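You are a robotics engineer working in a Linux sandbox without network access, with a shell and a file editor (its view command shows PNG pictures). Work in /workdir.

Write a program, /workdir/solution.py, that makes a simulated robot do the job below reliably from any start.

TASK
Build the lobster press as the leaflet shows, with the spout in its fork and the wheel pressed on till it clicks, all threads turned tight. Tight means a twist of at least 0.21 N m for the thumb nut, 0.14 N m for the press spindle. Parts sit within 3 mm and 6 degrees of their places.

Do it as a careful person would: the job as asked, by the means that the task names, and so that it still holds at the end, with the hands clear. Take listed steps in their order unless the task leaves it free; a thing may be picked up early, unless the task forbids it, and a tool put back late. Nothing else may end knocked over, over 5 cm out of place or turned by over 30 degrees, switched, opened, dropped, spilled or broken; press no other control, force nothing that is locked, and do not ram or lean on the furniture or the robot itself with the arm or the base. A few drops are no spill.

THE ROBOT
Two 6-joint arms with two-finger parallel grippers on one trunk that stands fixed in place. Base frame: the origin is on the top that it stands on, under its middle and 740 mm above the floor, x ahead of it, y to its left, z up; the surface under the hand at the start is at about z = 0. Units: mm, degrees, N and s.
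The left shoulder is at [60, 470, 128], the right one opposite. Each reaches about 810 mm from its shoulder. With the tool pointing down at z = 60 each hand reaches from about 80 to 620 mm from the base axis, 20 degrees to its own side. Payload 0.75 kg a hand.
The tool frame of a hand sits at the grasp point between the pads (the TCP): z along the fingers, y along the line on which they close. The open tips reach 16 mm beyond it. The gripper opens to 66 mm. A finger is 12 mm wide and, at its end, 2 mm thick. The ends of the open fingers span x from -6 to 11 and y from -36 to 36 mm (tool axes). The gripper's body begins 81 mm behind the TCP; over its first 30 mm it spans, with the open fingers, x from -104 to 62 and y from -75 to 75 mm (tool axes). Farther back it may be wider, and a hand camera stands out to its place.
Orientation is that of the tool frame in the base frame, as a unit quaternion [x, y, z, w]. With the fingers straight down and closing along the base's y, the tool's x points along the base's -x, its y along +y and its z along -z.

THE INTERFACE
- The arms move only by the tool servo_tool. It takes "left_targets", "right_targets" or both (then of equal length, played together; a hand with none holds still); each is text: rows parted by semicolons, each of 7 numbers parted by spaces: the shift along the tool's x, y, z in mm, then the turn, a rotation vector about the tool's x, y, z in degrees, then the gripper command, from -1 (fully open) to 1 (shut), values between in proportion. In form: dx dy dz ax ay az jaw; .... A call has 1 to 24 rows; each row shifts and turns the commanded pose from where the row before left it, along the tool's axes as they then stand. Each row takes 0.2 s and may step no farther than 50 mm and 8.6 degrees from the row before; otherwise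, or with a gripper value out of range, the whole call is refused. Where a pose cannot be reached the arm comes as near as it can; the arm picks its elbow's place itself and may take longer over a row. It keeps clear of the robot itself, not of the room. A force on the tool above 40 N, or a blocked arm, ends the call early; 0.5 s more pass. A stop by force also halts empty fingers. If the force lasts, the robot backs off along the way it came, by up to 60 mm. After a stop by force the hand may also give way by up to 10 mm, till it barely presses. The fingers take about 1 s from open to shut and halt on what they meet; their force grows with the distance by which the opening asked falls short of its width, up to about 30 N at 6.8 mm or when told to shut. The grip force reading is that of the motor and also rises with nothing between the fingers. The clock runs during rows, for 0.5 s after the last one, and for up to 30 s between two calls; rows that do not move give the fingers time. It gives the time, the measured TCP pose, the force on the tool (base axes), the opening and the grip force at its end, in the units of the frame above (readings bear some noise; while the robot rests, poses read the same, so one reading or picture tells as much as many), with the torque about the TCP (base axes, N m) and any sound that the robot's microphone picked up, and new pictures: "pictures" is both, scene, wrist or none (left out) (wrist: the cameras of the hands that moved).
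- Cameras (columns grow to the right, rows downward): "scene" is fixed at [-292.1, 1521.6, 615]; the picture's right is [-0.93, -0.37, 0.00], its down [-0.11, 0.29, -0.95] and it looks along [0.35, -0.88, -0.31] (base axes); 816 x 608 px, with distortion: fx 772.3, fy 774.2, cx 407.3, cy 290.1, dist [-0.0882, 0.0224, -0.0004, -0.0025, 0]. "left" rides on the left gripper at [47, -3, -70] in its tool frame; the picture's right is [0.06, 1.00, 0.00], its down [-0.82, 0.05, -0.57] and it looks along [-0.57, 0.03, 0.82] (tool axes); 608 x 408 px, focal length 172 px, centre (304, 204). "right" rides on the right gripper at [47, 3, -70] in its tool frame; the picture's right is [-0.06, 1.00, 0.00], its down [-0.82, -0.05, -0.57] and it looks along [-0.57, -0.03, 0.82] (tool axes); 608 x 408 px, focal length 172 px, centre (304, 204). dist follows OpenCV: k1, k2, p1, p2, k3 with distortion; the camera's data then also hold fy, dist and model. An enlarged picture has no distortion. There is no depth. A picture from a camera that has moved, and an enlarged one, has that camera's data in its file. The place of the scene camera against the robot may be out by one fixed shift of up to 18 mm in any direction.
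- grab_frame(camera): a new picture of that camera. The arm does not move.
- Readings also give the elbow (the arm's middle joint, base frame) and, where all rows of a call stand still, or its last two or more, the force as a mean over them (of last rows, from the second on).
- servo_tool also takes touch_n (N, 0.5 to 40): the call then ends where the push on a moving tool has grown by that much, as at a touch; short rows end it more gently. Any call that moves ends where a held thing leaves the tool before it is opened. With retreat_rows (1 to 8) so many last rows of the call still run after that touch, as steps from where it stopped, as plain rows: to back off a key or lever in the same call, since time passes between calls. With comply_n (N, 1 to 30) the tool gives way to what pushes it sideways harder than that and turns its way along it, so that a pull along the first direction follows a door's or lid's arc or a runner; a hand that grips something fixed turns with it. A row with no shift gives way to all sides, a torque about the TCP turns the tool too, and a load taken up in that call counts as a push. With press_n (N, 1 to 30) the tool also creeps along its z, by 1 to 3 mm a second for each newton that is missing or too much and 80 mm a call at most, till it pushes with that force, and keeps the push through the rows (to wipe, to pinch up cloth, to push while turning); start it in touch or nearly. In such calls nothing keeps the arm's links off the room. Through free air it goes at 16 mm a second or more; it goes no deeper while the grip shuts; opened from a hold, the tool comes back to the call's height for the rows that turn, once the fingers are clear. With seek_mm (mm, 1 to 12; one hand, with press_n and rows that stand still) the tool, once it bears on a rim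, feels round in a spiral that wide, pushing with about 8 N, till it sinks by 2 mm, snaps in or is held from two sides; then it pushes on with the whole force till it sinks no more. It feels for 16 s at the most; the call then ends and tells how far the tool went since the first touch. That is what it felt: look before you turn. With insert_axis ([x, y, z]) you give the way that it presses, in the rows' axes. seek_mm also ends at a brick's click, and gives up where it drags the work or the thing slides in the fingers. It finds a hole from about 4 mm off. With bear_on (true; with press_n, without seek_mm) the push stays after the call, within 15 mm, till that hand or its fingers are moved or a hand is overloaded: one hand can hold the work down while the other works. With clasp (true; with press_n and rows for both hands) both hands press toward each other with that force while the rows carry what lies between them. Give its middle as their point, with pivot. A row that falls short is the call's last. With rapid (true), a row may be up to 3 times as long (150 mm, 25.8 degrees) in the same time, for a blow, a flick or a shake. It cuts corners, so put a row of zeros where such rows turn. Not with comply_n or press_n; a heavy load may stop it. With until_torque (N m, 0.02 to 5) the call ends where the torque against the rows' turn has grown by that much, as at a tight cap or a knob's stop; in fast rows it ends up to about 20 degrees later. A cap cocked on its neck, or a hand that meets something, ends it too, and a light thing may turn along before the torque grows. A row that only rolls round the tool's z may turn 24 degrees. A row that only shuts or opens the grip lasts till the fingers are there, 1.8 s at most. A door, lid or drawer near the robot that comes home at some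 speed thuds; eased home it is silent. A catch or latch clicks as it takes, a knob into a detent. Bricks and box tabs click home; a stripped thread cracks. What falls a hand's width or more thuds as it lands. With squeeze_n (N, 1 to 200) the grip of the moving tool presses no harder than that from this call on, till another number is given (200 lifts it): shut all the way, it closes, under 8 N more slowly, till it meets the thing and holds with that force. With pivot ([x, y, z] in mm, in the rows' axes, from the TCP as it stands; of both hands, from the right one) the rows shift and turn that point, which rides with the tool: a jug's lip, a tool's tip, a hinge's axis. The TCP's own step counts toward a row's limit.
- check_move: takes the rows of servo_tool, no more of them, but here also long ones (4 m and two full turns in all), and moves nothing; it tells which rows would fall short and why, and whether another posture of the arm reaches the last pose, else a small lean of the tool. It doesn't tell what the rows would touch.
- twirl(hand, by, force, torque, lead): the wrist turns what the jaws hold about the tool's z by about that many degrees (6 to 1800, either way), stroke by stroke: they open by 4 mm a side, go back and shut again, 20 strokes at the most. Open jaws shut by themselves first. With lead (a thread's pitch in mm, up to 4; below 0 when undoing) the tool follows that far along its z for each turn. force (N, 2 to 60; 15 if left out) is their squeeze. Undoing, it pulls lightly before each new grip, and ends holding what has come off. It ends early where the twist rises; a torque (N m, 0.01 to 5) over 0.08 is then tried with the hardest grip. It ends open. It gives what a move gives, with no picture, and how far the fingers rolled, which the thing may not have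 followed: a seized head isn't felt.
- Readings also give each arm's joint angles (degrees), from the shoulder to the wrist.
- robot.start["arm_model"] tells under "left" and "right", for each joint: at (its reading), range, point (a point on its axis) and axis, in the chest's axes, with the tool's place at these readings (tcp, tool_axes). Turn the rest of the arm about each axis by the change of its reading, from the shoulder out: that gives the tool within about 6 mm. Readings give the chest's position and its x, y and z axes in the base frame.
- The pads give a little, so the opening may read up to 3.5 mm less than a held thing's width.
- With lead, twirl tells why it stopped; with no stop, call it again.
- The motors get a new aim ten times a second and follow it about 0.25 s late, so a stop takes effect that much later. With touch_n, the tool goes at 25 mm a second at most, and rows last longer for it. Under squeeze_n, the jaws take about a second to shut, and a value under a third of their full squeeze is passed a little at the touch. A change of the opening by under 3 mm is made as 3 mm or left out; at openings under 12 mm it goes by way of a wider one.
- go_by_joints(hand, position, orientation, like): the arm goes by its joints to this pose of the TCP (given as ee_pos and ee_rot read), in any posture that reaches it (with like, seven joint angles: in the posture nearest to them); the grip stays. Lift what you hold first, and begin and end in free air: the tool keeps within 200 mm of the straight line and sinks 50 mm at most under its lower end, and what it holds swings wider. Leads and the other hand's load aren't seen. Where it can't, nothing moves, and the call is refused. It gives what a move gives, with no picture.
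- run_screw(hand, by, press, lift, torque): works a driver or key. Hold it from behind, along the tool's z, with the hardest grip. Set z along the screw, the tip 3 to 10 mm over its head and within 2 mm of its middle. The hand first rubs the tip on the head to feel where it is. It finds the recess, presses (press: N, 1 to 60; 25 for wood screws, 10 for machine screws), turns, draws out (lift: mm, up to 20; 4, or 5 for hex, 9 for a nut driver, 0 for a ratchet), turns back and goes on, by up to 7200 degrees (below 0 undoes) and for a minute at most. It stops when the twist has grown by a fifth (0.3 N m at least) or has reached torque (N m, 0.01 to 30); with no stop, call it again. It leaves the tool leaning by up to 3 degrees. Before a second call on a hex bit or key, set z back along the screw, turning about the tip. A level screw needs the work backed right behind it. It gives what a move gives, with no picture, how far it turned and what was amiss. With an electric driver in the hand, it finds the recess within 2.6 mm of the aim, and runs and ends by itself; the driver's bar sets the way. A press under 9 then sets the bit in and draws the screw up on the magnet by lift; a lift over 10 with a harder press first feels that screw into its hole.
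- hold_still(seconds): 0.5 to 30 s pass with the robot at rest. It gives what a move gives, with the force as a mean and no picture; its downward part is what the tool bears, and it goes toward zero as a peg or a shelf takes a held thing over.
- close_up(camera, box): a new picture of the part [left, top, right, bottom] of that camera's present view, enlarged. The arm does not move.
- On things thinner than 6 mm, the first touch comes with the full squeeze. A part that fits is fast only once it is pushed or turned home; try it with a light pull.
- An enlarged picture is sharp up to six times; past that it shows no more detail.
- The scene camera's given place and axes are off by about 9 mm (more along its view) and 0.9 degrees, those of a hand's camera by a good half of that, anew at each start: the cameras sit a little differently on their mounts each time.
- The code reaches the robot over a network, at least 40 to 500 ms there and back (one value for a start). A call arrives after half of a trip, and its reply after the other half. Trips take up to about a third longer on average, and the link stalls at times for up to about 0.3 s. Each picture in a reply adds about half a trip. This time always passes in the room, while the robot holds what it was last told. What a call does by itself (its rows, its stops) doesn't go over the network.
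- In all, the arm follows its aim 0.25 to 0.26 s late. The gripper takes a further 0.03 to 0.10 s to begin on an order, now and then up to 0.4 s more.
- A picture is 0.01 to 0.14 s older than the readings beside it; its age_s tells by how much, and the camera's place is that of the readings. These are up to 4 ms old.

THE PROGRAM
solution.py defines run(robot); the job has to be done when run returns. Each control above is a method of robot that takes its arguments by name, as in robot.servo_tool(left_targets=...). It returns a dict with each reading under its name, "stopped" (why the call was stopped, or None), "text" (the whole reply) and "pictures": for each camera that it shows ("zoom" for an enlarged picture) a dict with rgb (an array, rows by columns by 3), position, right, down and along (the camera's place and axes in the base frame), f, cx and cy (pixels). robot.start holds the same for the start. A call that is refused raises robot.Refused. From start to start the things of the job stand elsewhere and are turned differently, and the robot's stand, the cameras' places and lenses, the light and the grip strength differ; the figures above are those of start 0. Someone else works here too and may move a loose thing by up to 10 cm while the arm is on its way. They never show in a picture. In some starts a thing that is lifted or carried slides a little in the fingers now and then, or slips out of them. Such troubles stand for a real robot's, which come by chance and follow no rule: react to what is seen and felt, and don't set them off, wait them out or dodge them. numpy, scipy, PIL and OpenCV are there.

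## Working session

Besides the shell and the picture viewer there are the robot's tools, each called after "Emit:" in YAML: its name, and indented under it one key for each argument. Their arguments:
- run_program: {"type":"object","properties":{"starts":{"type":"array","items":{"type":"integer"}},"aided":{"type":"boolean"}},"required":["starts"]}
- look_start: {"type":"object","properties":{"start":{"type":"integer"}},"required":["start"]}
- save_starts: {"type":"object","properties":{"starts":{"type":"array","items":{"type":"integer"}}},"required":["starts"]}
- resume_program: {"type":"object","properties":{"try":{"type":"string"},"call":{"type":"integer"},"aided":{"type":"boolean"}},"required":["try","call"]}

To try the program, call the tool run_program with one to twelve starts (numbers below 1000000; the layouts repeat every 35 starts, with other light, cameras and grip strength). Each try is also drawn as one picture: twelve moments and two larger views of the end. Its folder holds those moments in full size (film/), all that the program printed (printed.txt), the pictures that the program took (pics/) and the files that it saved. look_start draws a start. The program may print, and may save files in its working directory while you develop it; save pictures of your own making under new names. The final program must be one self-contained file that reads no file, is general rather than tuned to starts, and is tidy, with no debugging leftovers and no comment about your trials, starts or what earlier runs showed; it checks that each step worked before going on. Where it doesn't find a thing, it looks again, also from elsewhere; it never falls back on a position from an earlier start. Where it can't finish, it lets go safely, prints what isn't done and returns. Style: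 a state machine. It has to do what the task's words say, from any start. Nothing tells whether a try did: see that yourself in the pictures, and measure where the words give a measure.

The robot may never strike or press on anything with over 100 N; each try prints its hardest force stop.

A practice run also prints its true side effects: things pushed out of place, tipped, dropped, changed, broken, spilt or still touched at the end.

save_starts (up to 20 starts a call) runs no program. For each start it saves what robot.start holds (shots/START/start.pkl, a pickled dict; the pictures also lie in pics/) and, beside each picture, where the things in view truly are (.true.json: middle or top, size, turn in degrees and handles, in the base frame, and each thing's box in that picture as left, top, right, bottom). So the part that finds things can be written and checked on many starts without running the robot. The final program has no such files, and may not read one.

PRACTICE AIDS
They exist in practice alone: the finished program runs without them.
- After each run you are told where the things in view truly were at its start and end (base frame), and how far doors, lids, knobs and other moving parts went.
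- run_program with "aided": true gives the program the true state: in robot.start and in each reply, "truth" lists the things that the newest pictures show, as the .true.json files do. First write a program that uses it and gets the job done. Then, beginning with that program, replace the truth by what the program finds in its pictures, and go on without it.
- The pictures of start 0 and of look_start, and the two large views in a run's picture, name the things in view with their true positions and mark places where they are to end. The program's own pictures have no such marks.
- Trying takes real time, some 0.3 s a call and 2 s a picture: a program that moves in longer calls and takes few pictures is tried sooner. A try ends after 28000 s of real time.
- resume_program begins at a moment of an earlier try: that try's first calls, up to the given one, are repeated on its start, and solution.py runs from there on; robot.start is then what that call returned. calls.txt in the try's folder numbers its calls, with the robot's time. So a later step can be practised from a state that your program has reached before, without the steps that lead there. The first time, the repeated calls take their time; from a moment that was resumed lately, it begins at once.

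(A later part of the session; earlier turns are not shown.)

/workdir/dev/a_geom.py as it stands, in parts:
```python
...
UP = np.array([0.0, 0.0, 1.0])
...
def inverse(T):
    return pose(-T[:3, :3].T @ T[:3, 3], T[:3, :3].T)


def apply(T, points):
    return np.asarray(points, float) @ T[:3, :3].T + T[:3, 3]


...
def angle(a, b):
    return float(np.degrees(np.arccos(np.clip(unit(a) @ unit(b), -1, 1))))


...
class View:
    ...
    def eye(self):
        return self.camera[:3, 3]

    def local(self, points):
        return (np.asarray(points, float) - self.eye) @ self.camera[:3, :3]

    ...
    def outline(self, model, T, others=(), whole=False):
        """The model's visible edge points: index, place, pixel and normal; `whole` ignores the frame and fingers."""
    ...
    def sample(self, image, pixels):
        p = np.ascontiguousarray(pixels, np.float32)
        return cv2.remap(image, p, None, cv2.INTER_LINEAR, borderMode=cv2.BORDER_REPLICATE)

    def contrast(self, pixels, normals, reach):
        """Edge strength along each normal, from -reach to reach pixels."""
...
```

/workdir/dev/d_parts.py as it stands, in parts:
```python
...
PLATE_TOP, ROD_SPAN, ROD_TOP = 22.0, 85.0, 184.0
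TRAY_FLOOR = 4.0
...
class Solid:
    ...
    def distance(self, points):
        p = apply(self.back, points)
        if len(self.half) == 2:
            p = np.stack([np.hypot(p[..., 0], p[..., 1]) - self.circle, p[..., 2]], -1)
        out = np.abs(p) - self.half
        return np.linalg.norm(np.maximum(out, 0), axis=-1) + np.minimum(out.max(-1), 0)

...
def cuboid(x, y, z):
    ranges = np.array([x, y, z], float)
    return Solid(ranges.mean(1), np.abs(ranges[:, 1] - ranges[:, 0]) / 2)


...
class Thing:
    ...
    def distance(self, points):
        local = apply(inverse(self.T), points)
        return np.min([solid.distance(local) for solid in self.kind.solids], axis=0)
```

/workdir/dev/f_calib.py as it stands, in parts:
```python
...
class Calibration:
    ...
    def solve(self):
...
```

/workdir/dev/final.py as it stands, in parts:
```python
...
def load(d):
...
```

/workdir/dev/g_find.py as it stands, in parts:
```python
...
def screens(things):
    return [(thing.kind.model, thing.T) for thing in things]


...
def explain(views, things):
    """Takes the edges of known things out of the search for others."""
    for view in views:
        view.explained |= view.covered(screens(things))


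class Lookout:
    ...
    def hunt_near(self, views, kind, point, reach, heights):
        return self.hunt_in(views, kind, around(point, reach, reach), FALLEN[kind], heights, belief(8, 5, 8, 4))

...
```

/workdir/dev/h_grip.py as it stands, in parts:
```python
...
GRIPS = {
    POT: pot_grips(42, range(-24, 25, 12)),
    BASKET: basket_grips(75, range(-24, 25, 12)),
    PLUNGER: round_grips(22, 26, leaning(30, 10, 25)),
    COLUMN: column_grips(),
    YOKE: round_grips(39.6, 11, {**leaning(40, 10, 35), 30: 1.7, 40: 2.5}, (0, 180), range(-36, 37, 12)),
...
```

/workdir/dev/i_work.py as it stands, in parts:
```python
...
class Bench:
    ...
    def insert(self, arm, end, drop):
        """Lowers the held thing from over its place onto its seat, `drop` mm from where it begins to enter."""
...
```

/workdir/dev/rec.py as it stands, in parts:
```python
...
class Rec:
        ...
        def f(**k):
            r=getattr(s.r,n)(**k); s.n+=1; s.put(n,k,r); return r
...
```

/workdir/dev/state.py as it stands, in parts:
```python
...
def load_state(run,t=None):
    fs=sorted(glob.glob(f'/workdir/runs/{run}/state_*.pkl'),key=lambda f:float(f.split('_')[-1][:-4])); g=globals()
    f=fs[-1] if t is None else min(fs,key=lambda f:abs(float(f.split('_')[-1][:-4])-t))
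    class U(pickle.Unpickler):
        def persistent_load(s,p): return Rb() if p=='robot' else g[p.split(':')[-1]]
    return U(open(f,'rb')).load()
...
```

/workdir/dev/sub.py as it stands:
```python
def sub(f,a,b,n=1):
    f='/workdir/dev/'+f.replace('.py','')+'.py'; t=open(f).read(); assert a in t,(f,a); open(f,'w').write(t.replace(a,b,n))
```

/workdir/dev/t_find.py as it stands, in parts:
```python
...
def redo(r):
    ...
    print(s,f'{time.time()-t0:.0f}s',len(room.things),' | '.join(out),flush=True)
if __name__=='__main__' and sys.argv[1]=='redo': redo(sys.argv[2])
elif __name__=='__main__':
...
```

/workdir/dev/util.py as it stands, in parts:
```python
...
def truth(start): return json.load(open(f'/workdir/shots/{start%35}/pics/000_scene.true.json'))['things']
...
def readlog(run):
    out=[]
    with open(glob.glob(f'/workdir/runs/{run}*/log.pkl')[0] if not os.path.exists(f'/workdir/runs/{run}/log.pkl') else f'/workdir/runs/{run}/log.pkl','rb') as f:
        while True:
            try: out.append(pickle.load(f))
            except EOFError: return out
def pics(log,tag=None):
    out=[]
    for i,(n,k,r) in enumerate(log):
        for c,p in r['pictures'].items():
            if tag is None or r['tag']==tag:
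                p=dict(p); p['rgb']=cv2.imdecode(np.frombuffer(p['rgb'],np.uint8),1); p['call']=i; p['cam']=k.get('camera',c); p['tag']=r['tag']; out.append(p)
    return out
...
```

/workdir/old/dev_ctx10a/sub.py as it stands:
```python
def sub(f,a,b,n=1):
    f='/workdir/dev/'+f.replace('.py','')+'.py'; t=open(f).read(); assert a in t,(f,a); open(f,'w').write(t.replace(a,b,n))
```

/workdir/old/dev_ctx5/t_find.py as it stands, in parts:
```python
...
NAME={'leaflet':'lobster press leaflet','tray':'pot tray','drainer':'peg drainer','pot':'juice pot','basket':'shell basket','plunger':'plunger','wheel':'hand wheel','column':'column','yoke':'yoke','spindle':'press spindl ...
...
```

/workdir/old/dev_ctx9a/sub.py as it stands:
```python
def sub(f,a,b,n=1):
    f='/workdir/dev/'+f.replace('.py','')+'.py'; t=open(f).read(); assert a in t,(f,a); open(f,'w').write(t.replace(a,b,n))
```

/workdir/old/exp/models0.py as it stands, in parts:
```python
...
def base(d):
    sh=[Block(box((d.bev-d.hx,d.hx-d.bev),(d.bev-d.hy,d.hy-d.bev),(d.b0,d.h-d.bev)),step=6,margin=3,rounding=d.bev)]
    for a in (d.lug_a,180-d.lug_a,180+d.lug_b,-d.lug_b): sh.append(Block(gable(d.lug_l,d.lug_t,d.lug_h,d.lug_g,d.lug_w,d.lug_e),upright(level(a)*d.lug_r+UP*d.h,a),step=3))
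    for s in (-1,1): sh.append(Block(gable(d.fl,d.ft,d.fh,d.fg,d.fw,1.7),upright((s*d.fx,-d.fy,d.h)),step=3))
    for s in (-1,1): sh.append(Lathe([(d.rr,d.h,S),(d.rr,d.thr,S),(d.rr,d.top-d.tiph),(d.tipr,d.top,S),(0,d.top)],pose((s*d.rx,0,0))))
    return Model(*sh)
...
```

```bash
cd /workdir; cat dev/truthroom.py | cut -c1-200 | head -12; grep -n "def pics" -A12 dev/util.py | cut -c1-220; cat dev/t_recheck.py | cut -c1-240 | head -20; ls runs | grep -c "^03[5-9]"; cat dev/e_room.py
```

```text
NAME={'lobster press leaflet':LEAFLET,'pot tray':TRAY,'peg drainer':DRAINER,'juice pot':POT,'shell basket':BASKET,'plunger':PLUNGER,'hand wheel':WHEEL,'column':COLUMN,'yoke':YOKE,'press spindle':SPIND
def true_things(start):
    import json
    out=[]
    for t in json.load(open(f'/workdir/shots/{start%35}/pics/000_scene.true.json'))['things']:
        k=NAME.get(t['name'])
        if k is None: continue
        R=about(UP,t['yaw']); c=np.array(t['centre'])
        if k is SPINDLE and t['tilt']>45: R=SPIN.get(start%35,1)
        if k is SPINDLE and t['tilt']>45: R=about(UP,t['yaw']+90*R)@about((0,1,0),t['tilt'])
        T=pose(c-R@k.middle,R)
        if k in (BASE,TRAY,DRAINER,LEAFLET): T[:3,3]=[*c[:2],0]
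57:def pics(log,tag=None):
58-    out=[]
59-    for i,(n,k,r) in enumerate(log):
60-        for c,p in r['pictures'].items():
61-            if tag is None or r['tag']==tag:
62-                p=dict(p); p['rgb']=cv2.imdecode(np.frombuffer(p['rgb'],np.uint8),1); p['call']=i; p['cam']=k.get('camera',c); p['tag']=r['tag']; out.append(p)
63-    return out
64-def survey_views(run,tags=('survey','side','leaflet')):
65-    log=readlog(run); start=dict(log[0][2]); cal=pickle.load(open(f'/workdir/runs/{run}/cal.pkl','rb'))
66-    class Rb: pass
67-    rb=Rb(); rb.start=start; arms={n:Arm(rb,n) for n in ('left','right')}
68-    for n,a in arms.items(): a.offsets,a.mount=cal[n]
69-    out=[]
"""replays the rechecks of a run with the present code"""
import sys,re; sys.path.insert(0,'/workdir/dev')
from t_hand import *
for r in runs(sys.argv[1]):
    log=readlog(r); out=[]; F=[f for f in fits(r) if f['name']=='recheck']; cnt=0; prev=None
    for f in F:
        n=f['n']; kind=KN[f['kind']]
        if kind not in (*STACKED,YOKE,WHEEL) or (prev and prev['n']==n): continue
        t0=max(l[2].get('time',0) for l in log[:n]); T=[float(x.split('_')[-1][:-4]) for x in glob.glob(f'/workdir/runs/{r}/state_*.pkl')]
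        j=load_state(r,max(t for t in T if t<t0)); th=min((x for x in j.room.but(*j.bench.built) if x.kind is kind),key=lambda x:apart(x.T,f['T'])[0],default=None)
        if th is None: continue
        if prev and prev['kind']==f['kind'] and n-prev['n']<3: th.T=last
        v=view_of(log,f); t=true(log,n,kind,f['T']); a=Rb(); a.look=lambda p:v; old=Thing(kind,f['T']); prev=f; cnt+=1
        try: j.bench.recheck(a,th)
        except Trouble as e: out.append(f'{n} {e}')
        last=th.T
        if apart(th.T,f['T'])[0]>1.2 or abs(th.tilt-t['tilt'])>2.2: out.append(f"{n}{kind.name[:3]} t{t['tilt']}:{old.tilt:.0f}>{th.tilt:.0f} e{(t['centre']-old.middle).round().astype(int).tolist()}>{(t['centre']-th.middle).round().astype(i
    print(r,cnt,' | '.join(out),flush=True)
41
from d_parts import *


# ------------------------------------------------------------------ keeping clear

def hand_balls(width):
    """Balls (x, y, z, radius in tool axes) that together hold the hand."""
    finger = [(14, (1, 4, 7), 1.7), (9, (0, 4, 7.5), 2.3), (2, (-2.5, 3, 8.5), 3.4), (-7, (-4, 3, 9), 5),
              (-19, (-7, 2, 10), 6.8), (-33, (-10, 2, 13), 8.5), (-50, (-14, 3, 20), 11), (-68, (-14, 2, 18), 12)]
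    balls = [(x, side * (width / 2 + 0.1 * (16 - z) + r - 0.4), z, r)
             for side in (-1, 1) for z, xs, r in finger for x in xs]
    balls += [(x, y, -95, 19) for x in (-14, 14) for y in (-60, -36, -12, 12, 36, 60)]
    balls += [(x, 0, -116, 29) for x in (-78, -50)] + [(-93, y, z, 14) for y in (-14, 14) for z in (-103, -129)]
    balls += [(51, 0, -73, 14), (38, 0, -80, 14)] + [(0, 0, z, 42) for z in (-135, -168, -200)]
    return np.array(balls)


def arm_balls(arm):
    """A few large balls, in the room's axes, that together hold an arm's forearm and hand."""
    elbow, wrist, tool = arm.linkage.chain(arm.joints)
    hand = np.array([(0, 0, -25, 55), (0, 0, -90, 85), (-65, 0, -115, 50), (0, 0, -160, 55)])
    return np.vstack([np.c_[apply(tool, hand[:, :3]), hand[:, 3]], np.c_[np.linspace(wrist, elbow, 6), [50] * 6]])


AMPLE = 12.0
SWERVES = [np.zeros(3)] + [reach * level(a) for reach in (20, 45) for a in range(0, 360, 60)]
UNSEEN = Thing(Kind("unseen", [], [cuboid((130, 600), (-400, 450), (0, ROD_TOP)),
                                   cuboid((590, 700), (-400, 450), (0, 270))]), np.eye(4))


class Room:
    """The things on the counter, those still to be found, the hand's poses at mishaps, and ways for the arms."""

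    def __init__(self, arms):
        stands = [drum(75, 0, 150, *arm.linkage.shoulder[:2]) for arm in arms] + [drum(50, 0, 400, 10)]
        walls = [cuboid((730, 760), (-600, 600), (0, 700)), cuboid((-100, 740), (-625, -595), (0, 700))]
        self.arms, self.things = arms, [Thing(Kind("room", [], stands + walls), np.eye(4)), UNSEEN]
        self.missing, self.mishaps = [], []

    @property
    def safe_height(self):
        """How high a hand has to be to pass over whatever is still to be found."""
        return max((thing.kind.corners[:, 2].max() + 45 for thing in self.missing), default=0.0)

    def but(self, *skip):
        return [thing for thing in self.things if thing not in skip]

    def stand(self, thing):
        """Sets a flat-footed thing upright on what bears it, if its pose is nearly that; tells whether it is."""
        foot = thing.middle * [1, 1, 0]
        floor = TRAY_FLOOR * any(t.kind in (TRAY, DRAINER) and t.distance(foot + 2 * UP) < 1 for t in self.things)
        T = upright((0, 0, floor), heading(thing.T[:3, 0]))
        T = shifted(T, foot - apply(T, thing.kind.middle) * [1, 1, 0])
        shift, degrees = apart(T, thing.T)
        standing = thing.kind in STANDING and shift < 9 and degrees < (20 if thing.kind is NUT else 7)
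        thing.T = T if standing else thing.T
        return standing

    def lose(self, thing):
        if thing in self.things:
            self.things.remove(thing)
            self.missing.append(thing)

    def gaps(self, arm, joints, width=None, skip=(), load=None):
        """For each posture, how far each ball of the arm and each point of a load (in tool axes) is from everything."""
        elbow, wrist, tool = arm.linkage.chain(joints)
        balls = hand_balls(arm.width if width is None else width)
        if load is not None:
            balls = np.vstack([balls, np.c_[load, np.zeros(len(load))]])
        points = balls[:, :3] @ np.swapaxes(tool[:, :3, :3], 1, 2) + tool[:, None, :3, 3]
        forearm = wrist[:, None] + np.linspace(0.15, 1, 6)[:, None] * (elbow - wrist)[:, None]
        corner = arm.linkage.shoulder + arm.linkage.upper * (spun(2, joints[:, 0]) @ spun(1, joints[:, 1]))[..., 2]
        points, radii = np.concatenate([points, forearm, corner[:, None]], 1), np.r_[balls[:, 3], [38] * 6, 22]
        gaps = np.minimum(points[..., 2] - radii, 40)
        radii = np.broadcast_to(radii, gaps.shape)
        for thing in self.things:
            near = ((points + radii[..., None] > thing.bounds[0] - 40)
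                    & (points - radii[..., None] < thing.bounds[1] + 40)).all(-1)
            if thing not in skip and near.any():
                gaps[near] = np.minimum(gaps[near], thing.distance(points[near]) - radii[near])
        for other in self.arms:
            if other is not arm and other not in skip and np.abs(points[..., 1] - other.tool[1, 3]).min() < 280:
                for *centre, radius in arm_balls(other):
                    gaps = np.minimum(gaps, np.linalg.norm(points - centre, axis=-1) - radii - radius)
        return gaps

    def clearance(self, arm, joints, width=None, skip=(), load=None):
        return self.gaps(arm, joints, width, skip, load).min(1)

    def margin(self, arm, joints):
        """The least clearance of the arm and its load over these postures."""
        skip, load = ((arm.load.thing,), apply(arm.load.T, arm.load.thing.kind.skin)) if arm.load else ((), None)
        return self.clearance(arm, joints, None, skip, load).min()

    def climb(self, arm, T, height):
        """The margin and joint angles of a way from a pose up to a height, which swerves if it has to."""
        linkage, best = arm.linkage, (-np.inf, None)
        enough = min(self.margin(arm, linkage.solve(T[None])) - 1.5, AMPLE)
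        for swerve in SWERVES:
            knee = raised(linkage, shifted(T, swerve), min(height, T[2, 3] + 45))
            path = linkage.solve(np.vstack([between(T, knee), between(knee, raised(linkage, knee, height))]))
            path = np.clip(path, *(linkage.limits + (0.04, -0.04)).T)
            best = max(best, (self.margin(arm, path[::2]), path), key=lambda option: option[0])
            if best[0] >= enough:
                return AMPLE, best[1]
        return best

    def way(self, arm, T):
        """Joint angles for a way to this pose: up, across and down, as low as keeps well clear."""
        ends, best = (arm.tool, T), (-np.inf, -np.inf, None)
        for height in np.arange(np.clip(min(E[2, 3] for E in ends), self.safe_height, 439), 440, 35):
            (rising, up), (sinking, down) = (self.climb(arm, E, height) for E in ends)
            across = np.linspace(up[-1], down[-1], int(np.abs(down[-1] - up[-1]).max() / 0.02) + 2)
            path, clear = np.vstack([up, across, down[::-1], arm.linkage.solve(T)]), self.margin(arm, across[::2])
            if np.abs(np.diff(path, axis=0)).max() < 0.5:
                best = max(best, (min(rising, clear, sinking), clear, path), key=lambda option: option[:2])
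            if best[0] >= 4 and best[1] >= 2 * AMPLE:
                break
        if best[0] < 4:
            raise Trouble(f"the {arm.name} arm finds no clear way")
        return best[2]

    def travel(self, arm, T):
        arm.follow(self.way(arm, T), 36.0 if arm.load else 46.0)

    def park(self, arm):
        """Takes an arm to its own side, high above the counter."""
        rest = pose(arm.linkage.shoulder * [1, 0.95, 0] + [290, 0, 280], facing(0))
        if apart(arm.tool, rest)[0] > 30:
            self.travel(arm, rest)

    def use(self, arm):
        """Makes room for an arm."""
        for other in self.arms:
            if other is not arm:
                self.park(other)

    def vantage(self, arm, point, distance, yaw=0.0, lean=10.0, roll=0.0):
        """A free pose, as like the given one as can be, from which the camera sees the point beyond the fingers.

        The yaw counts from the line between the arm's shoulder and the point.
        """
        outward = heading(point - arm.linkage.shoulder)
        options = [(y, t, r, d) for y in (0, -20, 20, -45, 45) for t in (0, 10, -10, 22, 35, 50)
                   for r in (0, -30, 30) for d in (0, 40, 90)]
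        axes = np.array([facing(outward + yaw + y, lean + t) @ about(UP, roll + r) for y, t, r, _ in options])
        poses = np.array([pose(point - R @ (arm.mount[:3, 3] + UP * (distance + option[3])), R)
                          for R, option in zip(axes, options)])
        joints = arm.linkage.solve(poses)
        cost = arm.linkage.strain(joints) + (np.abs(options) / [60, 30, 90, 80]).sum(1)
        for k in np.argsort(cost)[:np.isfinite(cost).sum()]:
            if poses[k, 2, 3] > self.safe_height and self.clearance(arm, joints[k:k + 1], None, self.arms)[0] > 30:
                return poses[k]
        return None

    def watch(self, arm, point, area, *posture):
        """Takes the camera to a vantage; gives a list with its picture of the area, empty if there is no such place."""
        T = self.vantage(arm, point, *posture)
        if T is None:
            return []
        self.use(arm)
        self.travel(arm, T)
        return [arm.look(area)]


def raised(linkage, T, height):
    """The pose lifted to at least this height, and drawn toward the shoulder as far as the reach asks."""
    rise = max(height - T[2, 3], 0.0)
    wrist = T[:3, 3] - linkage.hand * T[:3, 2] - linkage.shoulder
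    reach = max(0.96 * (linkage.upper + linkage.fore), np.linalg.norm(wrist))
    beyond = np.hypot(*wrist[:2]) - np.sqrt(max(reach ** 2 - (wrist[2] + rise) ** 2, 150.0 ** 2))
    return shifted(T, UP * rise - level(heading(wrist)) * max(beyond, 0.0))
```

```bash
cd /workdir; python3 - <<'EOF'
import sys; sys.path.insert(0,'/workdir/dev')
from util import *
log=readlog('039_start19')
for i in (534,536,537,538,539,540,608):
    n,k,r=log[i]
    if n=='servo_tool': print(i,[x for x in k],r['right_ee_pos'],r['right_joint angles'],r['right_elbow'],r['right_contact_force'],r['stopped'])
import glob,os
best=[]
for d in glob.glob('/workdir/runs/03[679]_start*'):
    run=os.path.basename(d); L=readlog(run)
    for h in ('left','right'):
        e=np.array([r[h+'_elbow']+[r[h+'_joint angles'][0],r[h+'_joint angles'][1]] for n,k,r in L if h+'_elbow' in r])
        if h=='right': best.append((e[e[:,1].argmin()].tolist(),run))
for b in sorted(best,key=lambda b:b[0][1])[:5]: print(b)
print(log[0][2]['arm_model']['right']['point'][:4], log[0][2]['chest position'])
EOF
cat > dev/t_grade.py <<'EOF'
"""collects per-point evidence of true and false hypotheses -> /tmp/gr_RUN.pkl"""
import sys,time; sys.path.insert(0,'/workdir/dev')
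from t_find import *
import g_find
def evidence(views,kind,T,others):
    out=[]
    for view in views:
        idx,world,pixels,normals=view.outline(kind.model,T,screens(others))
        own=~view.explained[pixels[:,1].astype(int),pixels[:,0].astype(int)]; pixels,normals,world=pixels[own],normals[own],world[own]
        if len(pixels)>3:
            s=view.contrast(pixels,normals,7); edge,beside=s[:,6:9].max(1),s[:,[0,1,2,3,4,10,11,12,13,14]].mean(1)
            inside=view.sample(view.tone,(pixels-2.5*normals)[None])[0]
            W=view.outline(kind.model,T,whole=True)
            out.append(dict(clear=np.maximum(edge-0.8*beside-0.01,0)/(edge+0.03),colour=inside[:,0]-inside[:,2],local=apply(inverse(T),world),normals=normals,whole=apply(inverse(T),W[1]),wn=W[3],px=view.f/view.local(T[:3,3])[2]))
    return out
def collect(r):
    D=[]; ctx={}; g0=g_find.grade; log=readlog(r); s=int(r.split('start')[1])
    def grade(views,kind,T,others):
        g=g0(views,kind,T,others)
        if kind in GRIPS:
            m=apply(T,kind.middle); C=[t for t in ctx['truth'] if NAME.get(t['name']) is kind]
            t=min(C,key=lambda t:np.linalg.norm(m-t['centre']),default=None)
            D.append(dict(run=r,ctx=ctx['name'],kind=kind.name,g=g,T=T,err=np.linalg.norm(m-t['centre']) if t else 999,tilt=(angle(T[:3,2],UP),t['tilt'] if t else 0),ev=evidence(views,kind,T,others)))
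        return g
    g_find.grade=grade
    ctx.update(truth=truth(s),name='survey'); redo(r)
    ST=sorted(float(x.split('_')[-1][:-4]) for x in glob.glob(f'/workdir/runs/{r}/state_*.pkl')); cnt=0
    for p in pics(log,'find'):
        n=p['call']; rep=log[n][2]
        if 'truth' not in rep or cnt>45: continue
        t0=max(l[2].get('time',0) for l in log[:n]); j=load_state(r,max(t for t in ST if t<=t0+0.6)); kind=j.steps[0].kind; cnt+=1
        v={a.name:a for a in j.room.arms}[p['cam']].view(p); d=v.camera[:3,2]; spot=v.eye-d*v.eye[2]/d[2]
        if np.linalg.norm(spot-v.eye)>600: continue
        explain([v],j.room.things); ctx.update(truth=rep['truth'],name=f'find{n}')
        j.lookout.hunt_near([v],kind,spot,130,[TRAY_FLOOR,PLATE_TOP] if j.bench.base.distance(spot)<120 else [TRAY_FLOOR])
    pickle.dump(D,open(f'/tmp/gr_{r}.pkl','wb'))
if __name__=='__main__': collect(sys.argv[2])
EOF
sed -i "s/^if __name__=='__main__' and sys.argv\[1\]=='redo'/if __name__=='__main__' and sys.argv[1]=='redo'/" dev/t_find.py
(ls runs | grep "^03[5679]_" | OMP_NUM_THREADS=1 xargs -P 2 -I{} python3 dev/t_grade.py x {} > /tmp/grade_out.txt 2>&1 &) ; sleep 120; cut -c1-330 /tmp/grade_out.txt | head -5
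```

```text
534 ['left_targets'] [351.4, -445.7, 276.3] [5.5, -11.6, 0.0, 93.5, -1.1, 98.9, 6.7] [58.0, -469.9, 433.8] [-2.6, -0.5, -1.4] None
536 ['left_targets'] [351.8, -445.7, 277.0] [5.6, -11.6, 0.0, 93.4, -1.2, 98.9, 6.7] [58.0, -469.9, 433.8] [-1.5, -0.6, -1.2] None
537 ['right_targets'] [607.0, -447.3, 249.1] [2.6, 27.1, 0.0, 49.5, -0.7, 84.2, 1.4] [249.0, -460.9, 368.0] [-5.9, -0.6, -2.7] None
539 ['right_targets'] [146.4, -450.3, 269.2] [15.6, -57.8, 0.0, 122.8, -1.3, 103.9, 2.0] [-154.0, -529.9, 337.9] [-1.3, -1.0, -2.2] stopped in row 13 (right hand): the arm was blocked; the commanded pose is now the measured one
540 ['right_targets'] [355.5, -443.1, 280.5] [5.6, -10.6, 0.0, 91.7, -0.7, 99.8, 6.3] [63.0, -469.9, 433.9] [-3.1, 0.6, -1.2] None
608 ['right_targets'] [150.6, -449.4, 269.6] [15.7, -56.8, 0.0, 122.5, -1.4, 103.4, 2.2] [-150.1, -529.0, 342.0] [-0.4, -0.8, -1.7] stopped in row 13 (right hand): the arm was blocked (upper arm on something outside); the commanded pose is now the measured one
([-189.9, -537.0, 291.1, 15.1, -69.0], '036_start13')
([-168.0, -533.2, 322.0, 15.4, -61.8], '039_start19')
([-23.0, -508.0, 419.8, 24.6, -28.5], '039_start23')
([16.2, -507.1, 428.2, 40.0, -22.1], '036_start26')
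([21.9, -504.9, 430.0, 42.5, -20.8], '036_start12')
[[60.0, -470.0, -48.0], [60.0, -470.0, 0.0], [60.0, -470.0, 0.0], [152.1, -350.4, 266.1]] [-0.1, 0.1, 127.9]
1 28s 15 col 72/8 | col 71/8 | yok 69/19 | nut 57/0 | nut 52/0 | spi 62/38(([ 283., -324.,   44.]), 8) | pot 63/13 | whe 63/28 | plu 64/23 | bas 56/17
0 28s 15 col 74/20 | col 72/20 | yok 67/35(([304., -62.,  22.]), 2) | nut 55/0 | nut 55/0 | spi 44/27 ? | pot 48/9 | whe 60/30 | plu 62/26 | bas 51/18
10 25s 15 col 60/8 | col 58/8 | yok 61/33(([ 225., -203.,   15.]), 2) | nut 60/0 | nut 57/0 | spi 48/37(([534., -58.,  19.]), 93) | pot 54/11 | whe 67/29 | plu 60/19 | bas 52/20
11 25s 15 col 73/7 | col 72/18 | yok 65/43(([305., -58.,  18.]), 5) | nut 56/0 | nut 56/0 | spi 50/27 | pot 60/14 | whe 62/30 | plu 64/24 | bas 52/22
3 24s 15 col 72/6 | col 72/6 | yok 63/19 | nut 58/0 | nut 55/0 | spi 46/34(([532., -62.,  18.]), 94) | pot 57/13 | whe 60/27 | plu 57/26 | bas 53/14
```

```bash
cd /workdir; for f in runs/03[79]_start*/dev.txt; do awk '/^CARRY nut/{on=1} /^(FASTEN|RECOVER|SET_DOWN)/{if(on)printf(" | "); on=0} on&&/lower left/{gsub(/[\[\]]/," "); printf("%s(F%s) ",$4,$14)} on&&/STOP.*sank|STOP.*feel|seek/{printf("seek ")}' $f; done | fold -w 200; echo; python3 - <<'EOF'
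import sys,glob,os; sys.path.insert(0,'/workdir/dev')
from util import *
for run in ('039_start33','039_start34','039_start32'):
    log=readlog(run); k=0
    for i,(n,kw,r) in enumerate(log):
        if 'press_n' in kw and k<2:
            k+=1; h='left' if 'left_targets' in kw else 'right'
            print(run,i,r['tag'],{a:b for a,b in kw.items() if a in('press_n','seek_mm')},log[i-1][2].get(h+'_ee_pos'),r[h+'_ee_pos'],r[h+'_contact_force'],'->',log[i+1][2].get(h+'_ee_pos'),log[i+1][2].get(h+'_contact_force'),' / '.join(l for l in r['text'].split('\n') if not l.startswith(('time','left','right','chest','hardest','stops')))[:420])
EOF
```

```text
-3.3(F4.7)  | -2.7(F0.7)  | -3.6(F-1.2)  | -2.9(F-1.4)  | 2.2(F0.6) seek -3.4(F2.4)  | -3.0(F0.5)  | 1.9(F1.7) seek -4.2(F1.4)  | 2.5(F1.9) -4.8(F11.7)  | -3.8(F3.2)  | -3.8(F4.1)  | 4.0(F-2.8) seek -
3.1(F2.1)  | -2.9(F3.7)  | -1.1(F-3.1)  | -2.5(F-1.4)  | -3.4(F-0.1)  | 2.9(F-2.6) seek -2.9(F4.8)  | -3.1(F6.6)  | -3.0(F-3.8)  | -3.2(F-5.9)  | -3.2(F8.5)  | -3.5(F-0.2)  | -2.7(F-4.)  | -2.8(F-2.6)
  | -2.1(F-9.)  | -2.5(F-4.9)  | -2.6(F-1.)  | -5.5(F12.)  | -3.0(F1.7)  | -5.4(F-0.1)  | -1.6(F-4.8)  | -2.8(F7.2)  | -3.4(F5.9)  | -2.8(F-5.8)  | -3.5(F-5.5)  | -2.3(F-2.5)  | -3.2(F-4.)  | -2.6(F-2
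.4)  | -2.2(F-0.2)  | -4.7(F-2.4)  | -3.1(F3.6)  | -3.4(F0.6)  | -3.2(F-1.2)  | 
039_start33 261 carry {'press_n': 8, 'seek_mm': 6} [250.7, 62.4, 202.1] [247.5, 70.0, 174.9] [0.5, -0.6, 0.6] -> [246.9, 69.8, 192.0] [-2.1, -5.6, -7.0] the right tool went since the first touch: [-3.4, 7.8, -27.1] / stopped in row 3 (right hand): it sank and bears again, or is held from two sides; the commanded pose is now the measured one
039_start33 284 carry {'press_n': 8, 'seek_mm': 6} [250.0, 60.5, 185.3] [251.0, 61.8, 177.3] [0.6, 1.4, 3.2] -> [250.9, 61.3, 177.2] [1.8, 5.5, 6.5] the right tool went since the first touch: [0.8, 1.1, -7.0] / stopped in row 3 (right hand): it sank and bears again, or is held from two sides; the commanded pose is now the measured one
039_start34 644 fasten {'press_n': 20} [236.1, 77.0, 233.2] [236.2, 77.4, 231.8] [-0.5, 1.2, 20.4] -> [235.9, 77.8, 231.2] [-1.2, 1.1, 27.1] 
039_start34 645 fasten {'press_n': 26} [236.2, 77.4, 231.8] [235.9, 77.8, 231.2] [-1.2, 1.1, 27.1] -> [232.1, 72.2, 231.4] [-0.2, -4.3, 22.2] heard: snap
039_start32 604 fasten {'press_n': 20} [326.0, 68.5, 235.9] [326.7, 67.7, 233.9] [-5.0, 5.3, 18.5] -> [326.1, 67.3, 232.8] [-7.9, 10.8, 25.3] 
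039_start32 605 fasten {'press_n': 26} [326.7, 67.7, 233.9] [326.1, 67.3, 232.8] [-7.9, 10.8, 25.3] -> [332.8, 70.9, 233.4] [-4.8, 10.7, 25.0] heard: snap
```

```bash
cd /workdir
python3 - <<'EOF'
import sys; sys.path.insert(0,'/workdir/dev')
from sub import sub
sub('b_kin','''    WAIST = np.radians(77)
''','''    WAIST, BACKWARD = np.radians(77), np.radians(45)
''')
sub('b_kin','''        self.limits[0] = np.clip(self.limits[0], -self.WAIST, self.WAIST)
''','''        self.limits[0], self.limits[1, 0] = np.clip(self.limits[0], -self.WAIST, self.WAIST), -self.BACKWARD
''')
EOF
sleep 500; wc -l /tmp/grade_out.txt; ls /tmp/gr_* | wc -l; python3 - <<'EOF'
import sys,glob,os; sys.path.insert(0,'/workdir/dev')
from util import *
out=[]
for d in sorted(glob.glob('/workdir/runs/03[79]_start*')):
    run=os.path.basename(d); L=readlog(run)
    out.append((min((r['left_joint angles'][1],r['tag']) for n,k,r in L if 'left_elbow' in r),min((r['right_joint angles'][1],r['tag']) for n,k,r in L if 'left_elbow' in r)))
print(sorted(o[0] for o in out)[:8]); print(sorted(o[1] for o in out)[:8])
EOF
```

```text
33 /tmp/grade_out.txt
31
[(-60.5, 'find'), (-55.6, 'calibrate'), (-53.3, 'calibrate'), (-52.8, 'calibrate'), (-52.7, 'calibrate'), (-52.1, 'calibrate'), (-52.0, 'calibrate'), (-51.5, 'calibrate')]
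[(-62.3, 'find'), (-54.3, 'find'), (-22.1, 'pick_out'), (-20.6, 'pick_out'), (-20.1, 'pick_out'), (-17.8, 'calibrate'), (-16.0, 'calibrate'), (-15.9, 'calibrate')]
```

```bash
cd /workdir; cp old/dev_ctx10a/b_kin.py dev/b_kin.py; python3 - <<'EOF'
import sys; sys.path.insert(0,'/workdir/dev')
from sub import sub
sub('e_room','''cuboid((-100, 740), (-625, -595), (0, 700))]''','''cuboid((-100, 740), (-625, -595), (0, 700)),
                 cuboid((-300, -160), (-625, -400), (0, 700))]''')
EOF
sleep 100; ls /tmp/gr_* | wc -l; grep -o "^[0-9]* \|spi [^|]*" /tmp/grade_out.txt | paste - - | sed 's/  */ /g; s/\.,/,/g; s/[][()]//g' | cut -c1-44 | sort -n | uniq | paste - - - ; grep -v "^[0-9]" /tmp/grade_out.txt | head -5;  grep -o "^[0-9]* \|[a-z]* [0-9/]* BAD" /tmp/grade_out.txt | grep -B1 BAD | tr '\n' ' '
```

```text
38
0 	spi 44/27 ? 	0 	spi 48/25 	1 	spi 62/38 283, -324, 44., 8 
2 	spi 52/42 516, -134, 18., 93 	2 	spi 54/21 	3 	spi 46/34532, -62, 18., 94 
4 	spi 44/32 307, -113, 43., 6 ? 	4 	spi 46/26 	5 	spi 53/28 
5 	spi 53/29 	6 	spi 67/25 	7 	spi 31/36 BAD376, 2, 18., 89 ? 
7 	spi 33/26 ? 	8 	spi 63/30 	9 	spi 53/31 465, -236, 41., 6 
9 	spi 53/35 537, -106, 18., 94 	10 	spi 48/37534, -58, 19., 93 	10 	spi 49/37532, 2, 18., 94 
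11 	spi 50/27 	12 	spi 68/30 	12 	spi 69/25 
13 	spi 44/41282, -98, 21., 91 ? 	13 	spi 47/44 289, -113, 44., 4 	14 	spi 74/26 
14 	spi 74/34 495, -327, 18., 94 	17 	spi 38/31 299, -129, 43., 6 ? 	19 	spi 49/37396, -88, 42., 3 
20 	spi 49/28 	22 	spi 51/41 471, -301, 42., 5 	22 	spi 66/43 472, -301, 42., 6 
23 	spi 32/46 BAD 525, -100, 17., 94 	24 	spi 55/41526, -23, 21., 90 	26 	spi 48/32 197, -162, 44., 3 
26 	spi 51/35 202, -156, 44., 4 	30 	spi 36/41 BAD 521, -104, 15., 97 ? 	31 	spi 71/27 
32 	spi 67/29 	33 	spi 55/31 	
20  pot 0/58 BAD whe 0/62 BAD plu 0/70 BAD bas 14/54 BAD -- 7  spi 31/36 BAD -- 23  spi 32/46 BAD -- 30  spi 36/41 BAD 
```

```bash
cd /workdir; sleep 60; ls /tmp/gr_* | wc -l; cat > /tmp/an.py <<'EOF'
import sys,glob,pickle; sys.path.insert(0,'/workdir/dev')
from state import *
D=sum((pickle.load(open(f,'rb')) for f in glob.glob('/tmp/gr_*.pkl')),[])
KN={k.name:k for k in GRIPS}
D=[d for d in D if d['ev'] and 'start20' not in d['run']]
def parts(d,edges):
    c=np.concatenate([e['clear'] for e in d['ev']]); z=np.concatenate([e['local'][:,2] for e in d['ev']])
    b=np.digitize(z,edges); return [(c[b==k].mean() if (b==k).sum()>3 else np.nan) for k in range(len(edges)+1)]
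def dirs(d):
    c=np.concatenate([e['clear'] for e in d['ev']]); out=[]
    for e in d['ev']:
        n=e['normals']; M=(n*e['clear'][:,None]).T@n; W=n.T@n
        out.append(np.linalg.eigvals(np.linalg.solve(W+1e-6*np.eye(2),M)).real.min()*len(n))
    return sum(out)/len(c)
if __name__=='__main__':
  S=[d for d in D if d['kind']=='spindle']
  good=lambda d:d['err']<9 and abs(d['tilt'][0]-d['tilt'][1])<12
  best={}
  for d in S:
    if good(d): k=(d['run'],d['ctx']); best[k]=max(best.get(k,d),d,key=lambda d:d['g'])
  print('true',len(best))
  for d in sorted(best.values(),key=lambda d:d['g'])[:16]: print(d['run'],d['ctx'],f"{d['g']:.2f}",np.array(parts(d,(24,46.5,64.5))),f"{dirs(d):.2f} err {d['err']:.0f} px {d['ev'][0]['px']:.1f}",[len(e['clear']) for e in d['ev']])
  B=[d for d in S if d['err']>35]; print('false',len(B))
  for d in sorted(B,key=lambda d:-d['g'])[:22]: print(d['run'],d['ctx'],f"{d['g']:.2f}",np.array(parts(d,(24,46.5,64.5))),f"{dirs(d):.2f} px {d['ev'][0]['px']:.1f}",[len(e['clear']) for e in d['ev']],d['T'][:3,3].round())
EOF
python3 /tmp/an.py
```

```text
40
true 39
039_start7 survey 0.31 [0.47 0.26 0.29 0.25] 0.27 err 5 px 1.2 [165]
037_start7 survey 0.31 [0.45 0.34 0.29 0.27] 0.30 err 3 px 1.2 [164]
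039_start23 survey 0.32 [0.33 0.18 0.36  nan] 0.27 err 4 px 1.2 [120, 8]
035_start7 survey 0.33 [0.57 0.2  0.29 0.28] 0.32 err 3 px 1.2 [169]
039_start30 survey 0.36 [0.51 0.47 0.25 0.31] 0.31 err 3 px 0.9 [34, 108, 128]
036_start17 survey 0.38 [0.31 0.43 0.4  0.35] 0.35 err 6 px 1.2 [156]
037_start4 survey 0.44 [0.29 0.49 0.44 0.62] 0.36 err 5 px 1.2 [135]
036_start13 survey 0.44 [0.29 0.47 0.61 0.32] 0.38 err 3 px 1.1 [158, 28]
035_start0 survey 0.44 [0.59 0.72 0.45 0.25] 0.40 err 4 px 1.0 [150, 150]
035_start3 survey 0.46 [0.3  0.59 0.6  0.35] 0.38 err 4 px 1.2 [160, 17]
035_start4 survey 0.46 [0.27 0.52 0.45 0.71] 0.39 err 5 px 1.2 [137, 12]
037_start13 survey 0.47 [0.3  0.52 0.63 0.44] 0.41 err 3 px 1.1 [170, 29]
036_start26 survey 0.48 [0.37 0.69 0.44  nan] 0.47 err 4 px 1.4 [122]
035_start10 survey 0.48 [0.46 0.44 0.52 0.45] 0.34 err 6 px 0.8 [107, 186]
036_start0 survey 0.48 [0.66 0.73 0.45 0.32] 0.46 err 4 px 1.0 [150, 153]
039_start19 survey 0.49 [0.34 0.81 0.41 0.65] 0.39 err 4 px 1.0 [90, 140]
false 2037
039_start23 survey 0.46 [0.84 0.85 0.01 0.6 ] 0.09 px 1.0 [53, 77] [ 526. -140.   20.]
037_start2 survey 0.42 [0.75 0.84 0.   0.65] 0.04 px 1.0 [66, 76] [ 515. -174.   20.]
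039_start24 survey 0.41 [0.74 0.86 0.01 0.65] 0.08 px 1.0 [62, 73] [528. -63.  21.]
039_start30 survey 0.41 [0.84 0.72 0.   0.62] 0.03 px 1.0 [50, 71] [ 522. -144.   20.]
039_start24 survey 0.40 [0.78 0.84 0.01 0.62] 0.08 px 1.0 [65, 71] [ 532. -131.   20.]
039_start24 survey 0.39 [0.71 0.85 0.02 0.62] 0.06 px 1.0 [63, 77] [ 532. -145.   21.]
037_start2 survey 0.38 [0.41 0.56 0.   0.27] 0.05 px 1.0 [58, 92] [ 504. -143.   20.]
039_start23 survey 0.38 [0.82 0.86 0.03 0.53] 0.05 px 1.0 [70, 73] [525. -79.  20.]
037_start10 survey 0.37 [0.72 0.88 0.06 0.52] 0.10 px 1.0 [71, 75] [533. -38.  21.]
035_start10 survey 0.37 [0.76 0.88 0.02 0.44] 0.07 px 1.0 [79, 81] [535. -98.  21.]
037_start2 survey 0.37 [0.33 0.53 0.   0.56] 0.04 px 1.0 [46, 92] [ 504. -120.   20.]
037_start10 survey 0.37 [0.73 0.87 0.02 0.51] 0.09 px 1.0 [78, 84] [ 535. -112.   22.]
037_start2 survey 0.37 [0.41 0.32 0.   0.79] 0.07 px 1.0 [43, 85] [ 503. -158.   21.]
035_start10 survey 0.37 [0.71 0.88 0.03 0.48] 0.08 px 1.0 [79, 79] [534. -58.  20.]
037_start7 survey 0.36 [0.64  nan 0.51 0.22] 0.34 px 1.1 [68, 62] [384.  42.  18.]
037_start9 survey 0.35 [0.43 0.41 0.02 0.68] 0.29 px 1.0 [156, 164] [535. -66.  21.]
037_start2 survey 0.35 [0.8  0.83 0.02 0.72] 0.03 px 1.0 [37, 63] [516. -69.  21.]
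037_start2 survey 0.35 [0.77 0.84 0.    nan] 0.07 px 1.0 [11, 39] [ 516. -120.   20.]
035_start3 survey 0.34 [0.84 0.85 0.01 0.61] 0.05 px 1.0 [60, 72] [ 532. -102.   20.]
037_start2 survey 0.34 [0.54 0.54 0.   0.23] 0.04 px 1.0 [66, 94] [ 504. -192.   20.]
039_start24 survey 0.32 [0.19  nan 0.38 0.29] 0.25 px 0.9 [50, 79] [440. -71.   3.]
037_start9 survey 0.32 [0.27 0.1  0.47  nan] 0.19 px 1.0 [78, 81] [ 534. -123.   21.]
```

```bash
cd /workdir; cat > /tmp/an2.py <<'EOF'
exec(open('/tmp/an.py').read().split("if __name__")[0])
def cat(d,k): return np.concatenate([e[k] for e in d['ev']])
def iso(d): return min(1,dirs(d)/(0.7*cat(d,'clear').mean()+1e-9))
def even(d,edges=None):
    k=KN[d['kind']]; c=cat(d,'clear'); L=cat(d,'local')
    b=np.argmin([np.abs(s.distance(L)) for s in k.solids],axis=0)==0
    return min(1,(c[b].mean() if b.sum()>5 else 0.3*c.mean())/(0.55*c.mean()+1e-9))
V={'old':lambda d:d['g'],'iso':lambda d:d['g']*iso(d),'core':lambda d:d['g']*even(d),'both':lambda d:d['g']*min(iso(d),even(d))}
for d in D: d['v']={n:f(d) for n,f in V.items()}
for kind in KN:
    S=[d for d in D if d['kind']==kind]; good=lambda d:d['err']<9 and abs(d['tilt'][0]-d['tilt'][1])<12
    for n in V:
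        best={}
        for d in S:
            if good(d): k=(d['run'],d['ctx']); best[k]=max(best.get(k,0),d['v'][n])
        t=np.sort(list(best.values())); f=np.sort([d['v'][n] for d in S if d['err']>max(35,KN[kind].size)])[::-1]
        if n in('old','both') or kind=='spindle': print(kind,n,'true',len(t),t[:7],'false',len(f),f[:6],(f>.22).sum())
for d in sorted((d for d in D if d['kind']=='spindle' and d['err']>35),key=lambda d:-d['v']['both'])[:8]: print(d['run'],d['ctx'],round(d['v']['both'],2),d['T'][:3,3].round(),round(d['tilt'][0]),[(len(e['clear']),len(e['whole'])) for e in d['ev']])
EOF
python3 /tmp/an2.py
```

```text
pot old true 37 [0.42 0.48 0.48 0.49 0.52 0.52 0.52] false 486 [0.17 0.15 0.15 0.15 0.15 0.15] 0
pot both true 37 [0.42 0.48 0.48 0.49 0.52 0.52 0.52] false 486 [0.15 0.15 0.15 0.15 0.15 0.14] 0
basket old true 38 [0.46 0.46 0.46 0.48 0.48 0.49 0.49] false 994 [0.2  0.19 0.19 0.17 0.17 0.17] 0
basket both true 38 [0.46 0.46 0.46 0.48 0.48 0.49 0.49] false 994 [0.17 0.16 0.16 0.16 0.16 0.16] 0
plunger old true 38 [0.55 0.57 0.6  0.6  0.6  0.62 0.62] false 594 [0.28 0.27 0.26 0.26 0.25 0.25] 19
plunger both true 38 [0.55 0.57 0.6  0.6  0.6  0.62 0.62] false 594 [0.28 0.27 0.26 0.26 0.25 0.25] 18
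column old true 39 [0.6  0.66 0.66 0.67 0.67 0.67 0.67] false 413 [0.33 0.33 0.27 0.27 0.27 0.27] 14
column both true 39 [0.6  0.66 0.66 0.67 0.67 0.67 0.67] false 413 [0.33 0.33 0.27 0.27 0.27 0.27] 14
yoke old true 39 [0.53 0.56 0.6  0.6  0.61 0.61 0.62] false 154 [0.52 0.5  0.49 0.46 0.43 0.42] 21
yoke both true 39 [0.53 0.56 0.6  0.6  0.61 0.61 0.62] false 154 [0.37 0.29 0.29 0.28 0.28 0.27] 9
nut old true 41 [0.19 0.47 0.51 0.51 0.51 0.52 0.52] false 1910 [0.17 0.1  0.09 0.09 0.08 0.08] 0
nut both true 41 [0.19 0.47 0.51 0.51 0.51 0.52 0.52] false 1910 [0.14 0.1  0.09 0.09 0.08 0.08] 0
spindle old true 39 [0.31 0.31 0.32 0.33 0.36 0.38 0.44] false 2017 [0.46 0.42 0.41 0.4  0.39 0.38] 81
spindle iso true 39 [0.31 0.31 0.32 0.33 0.36 0.38 0.44] false 2017 [0.36 0.35 0.31 0.3  0.3  0.3 ] 36
spindle core true 39 [0.31 0.31 0.32 0.33 0.36 0.38 0.44] false 2017 [0.36 0.32 0.31 0.3  0.3  0.29] 32
spindle both true 39 [0.31 0.31 0.32 0.33 0.36 0.38 0.44] false 2017 [0.36 0.31 0.3  0.3  0.29 0.28] 27
wheel old true 38 [0.55 0.59 0.59 0.59 0.6  0.6  0.6 ] false 87 [0.33 0.33 0.33 0.32 0.32 0.32] 76
wheel both true 38 [0.55 0.59 0.59 0.59 0.6  0.6  0.6 ] false 87 [0.33 0.33 0.33 0.32 0.32 0.32] 76
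037_start7 survey 0.36 [384.  42.  18.] 89 [(68, 176), (62, 177)]
039_start24 survey 0.32 [440. -71.   3.] 5 [(50, 134), (79, 112)]
039_start34 survey 0.32 [ 488. -301.    5.] 2 [(87, 122), (90, 121)]
037_start9 survey 0.31 [ 462. -235.    4.] 3 [(27, 128), (88, 97), (69, 95)]
039_start33 survey 0.31 [ 509. -279.    5.] 2 [(119, 126), (121, 126)]
036_start12 survey 0.3 [466. -55.   3.] 4 [(66, 122), (19, 124)]
037_start9 survey 0.3 [539. -80.  21.] 96 [(98, 168), (114, 187)]
039_start23 find553 0.29 [273. -11.  39.] 95 [(88, 153)]
```

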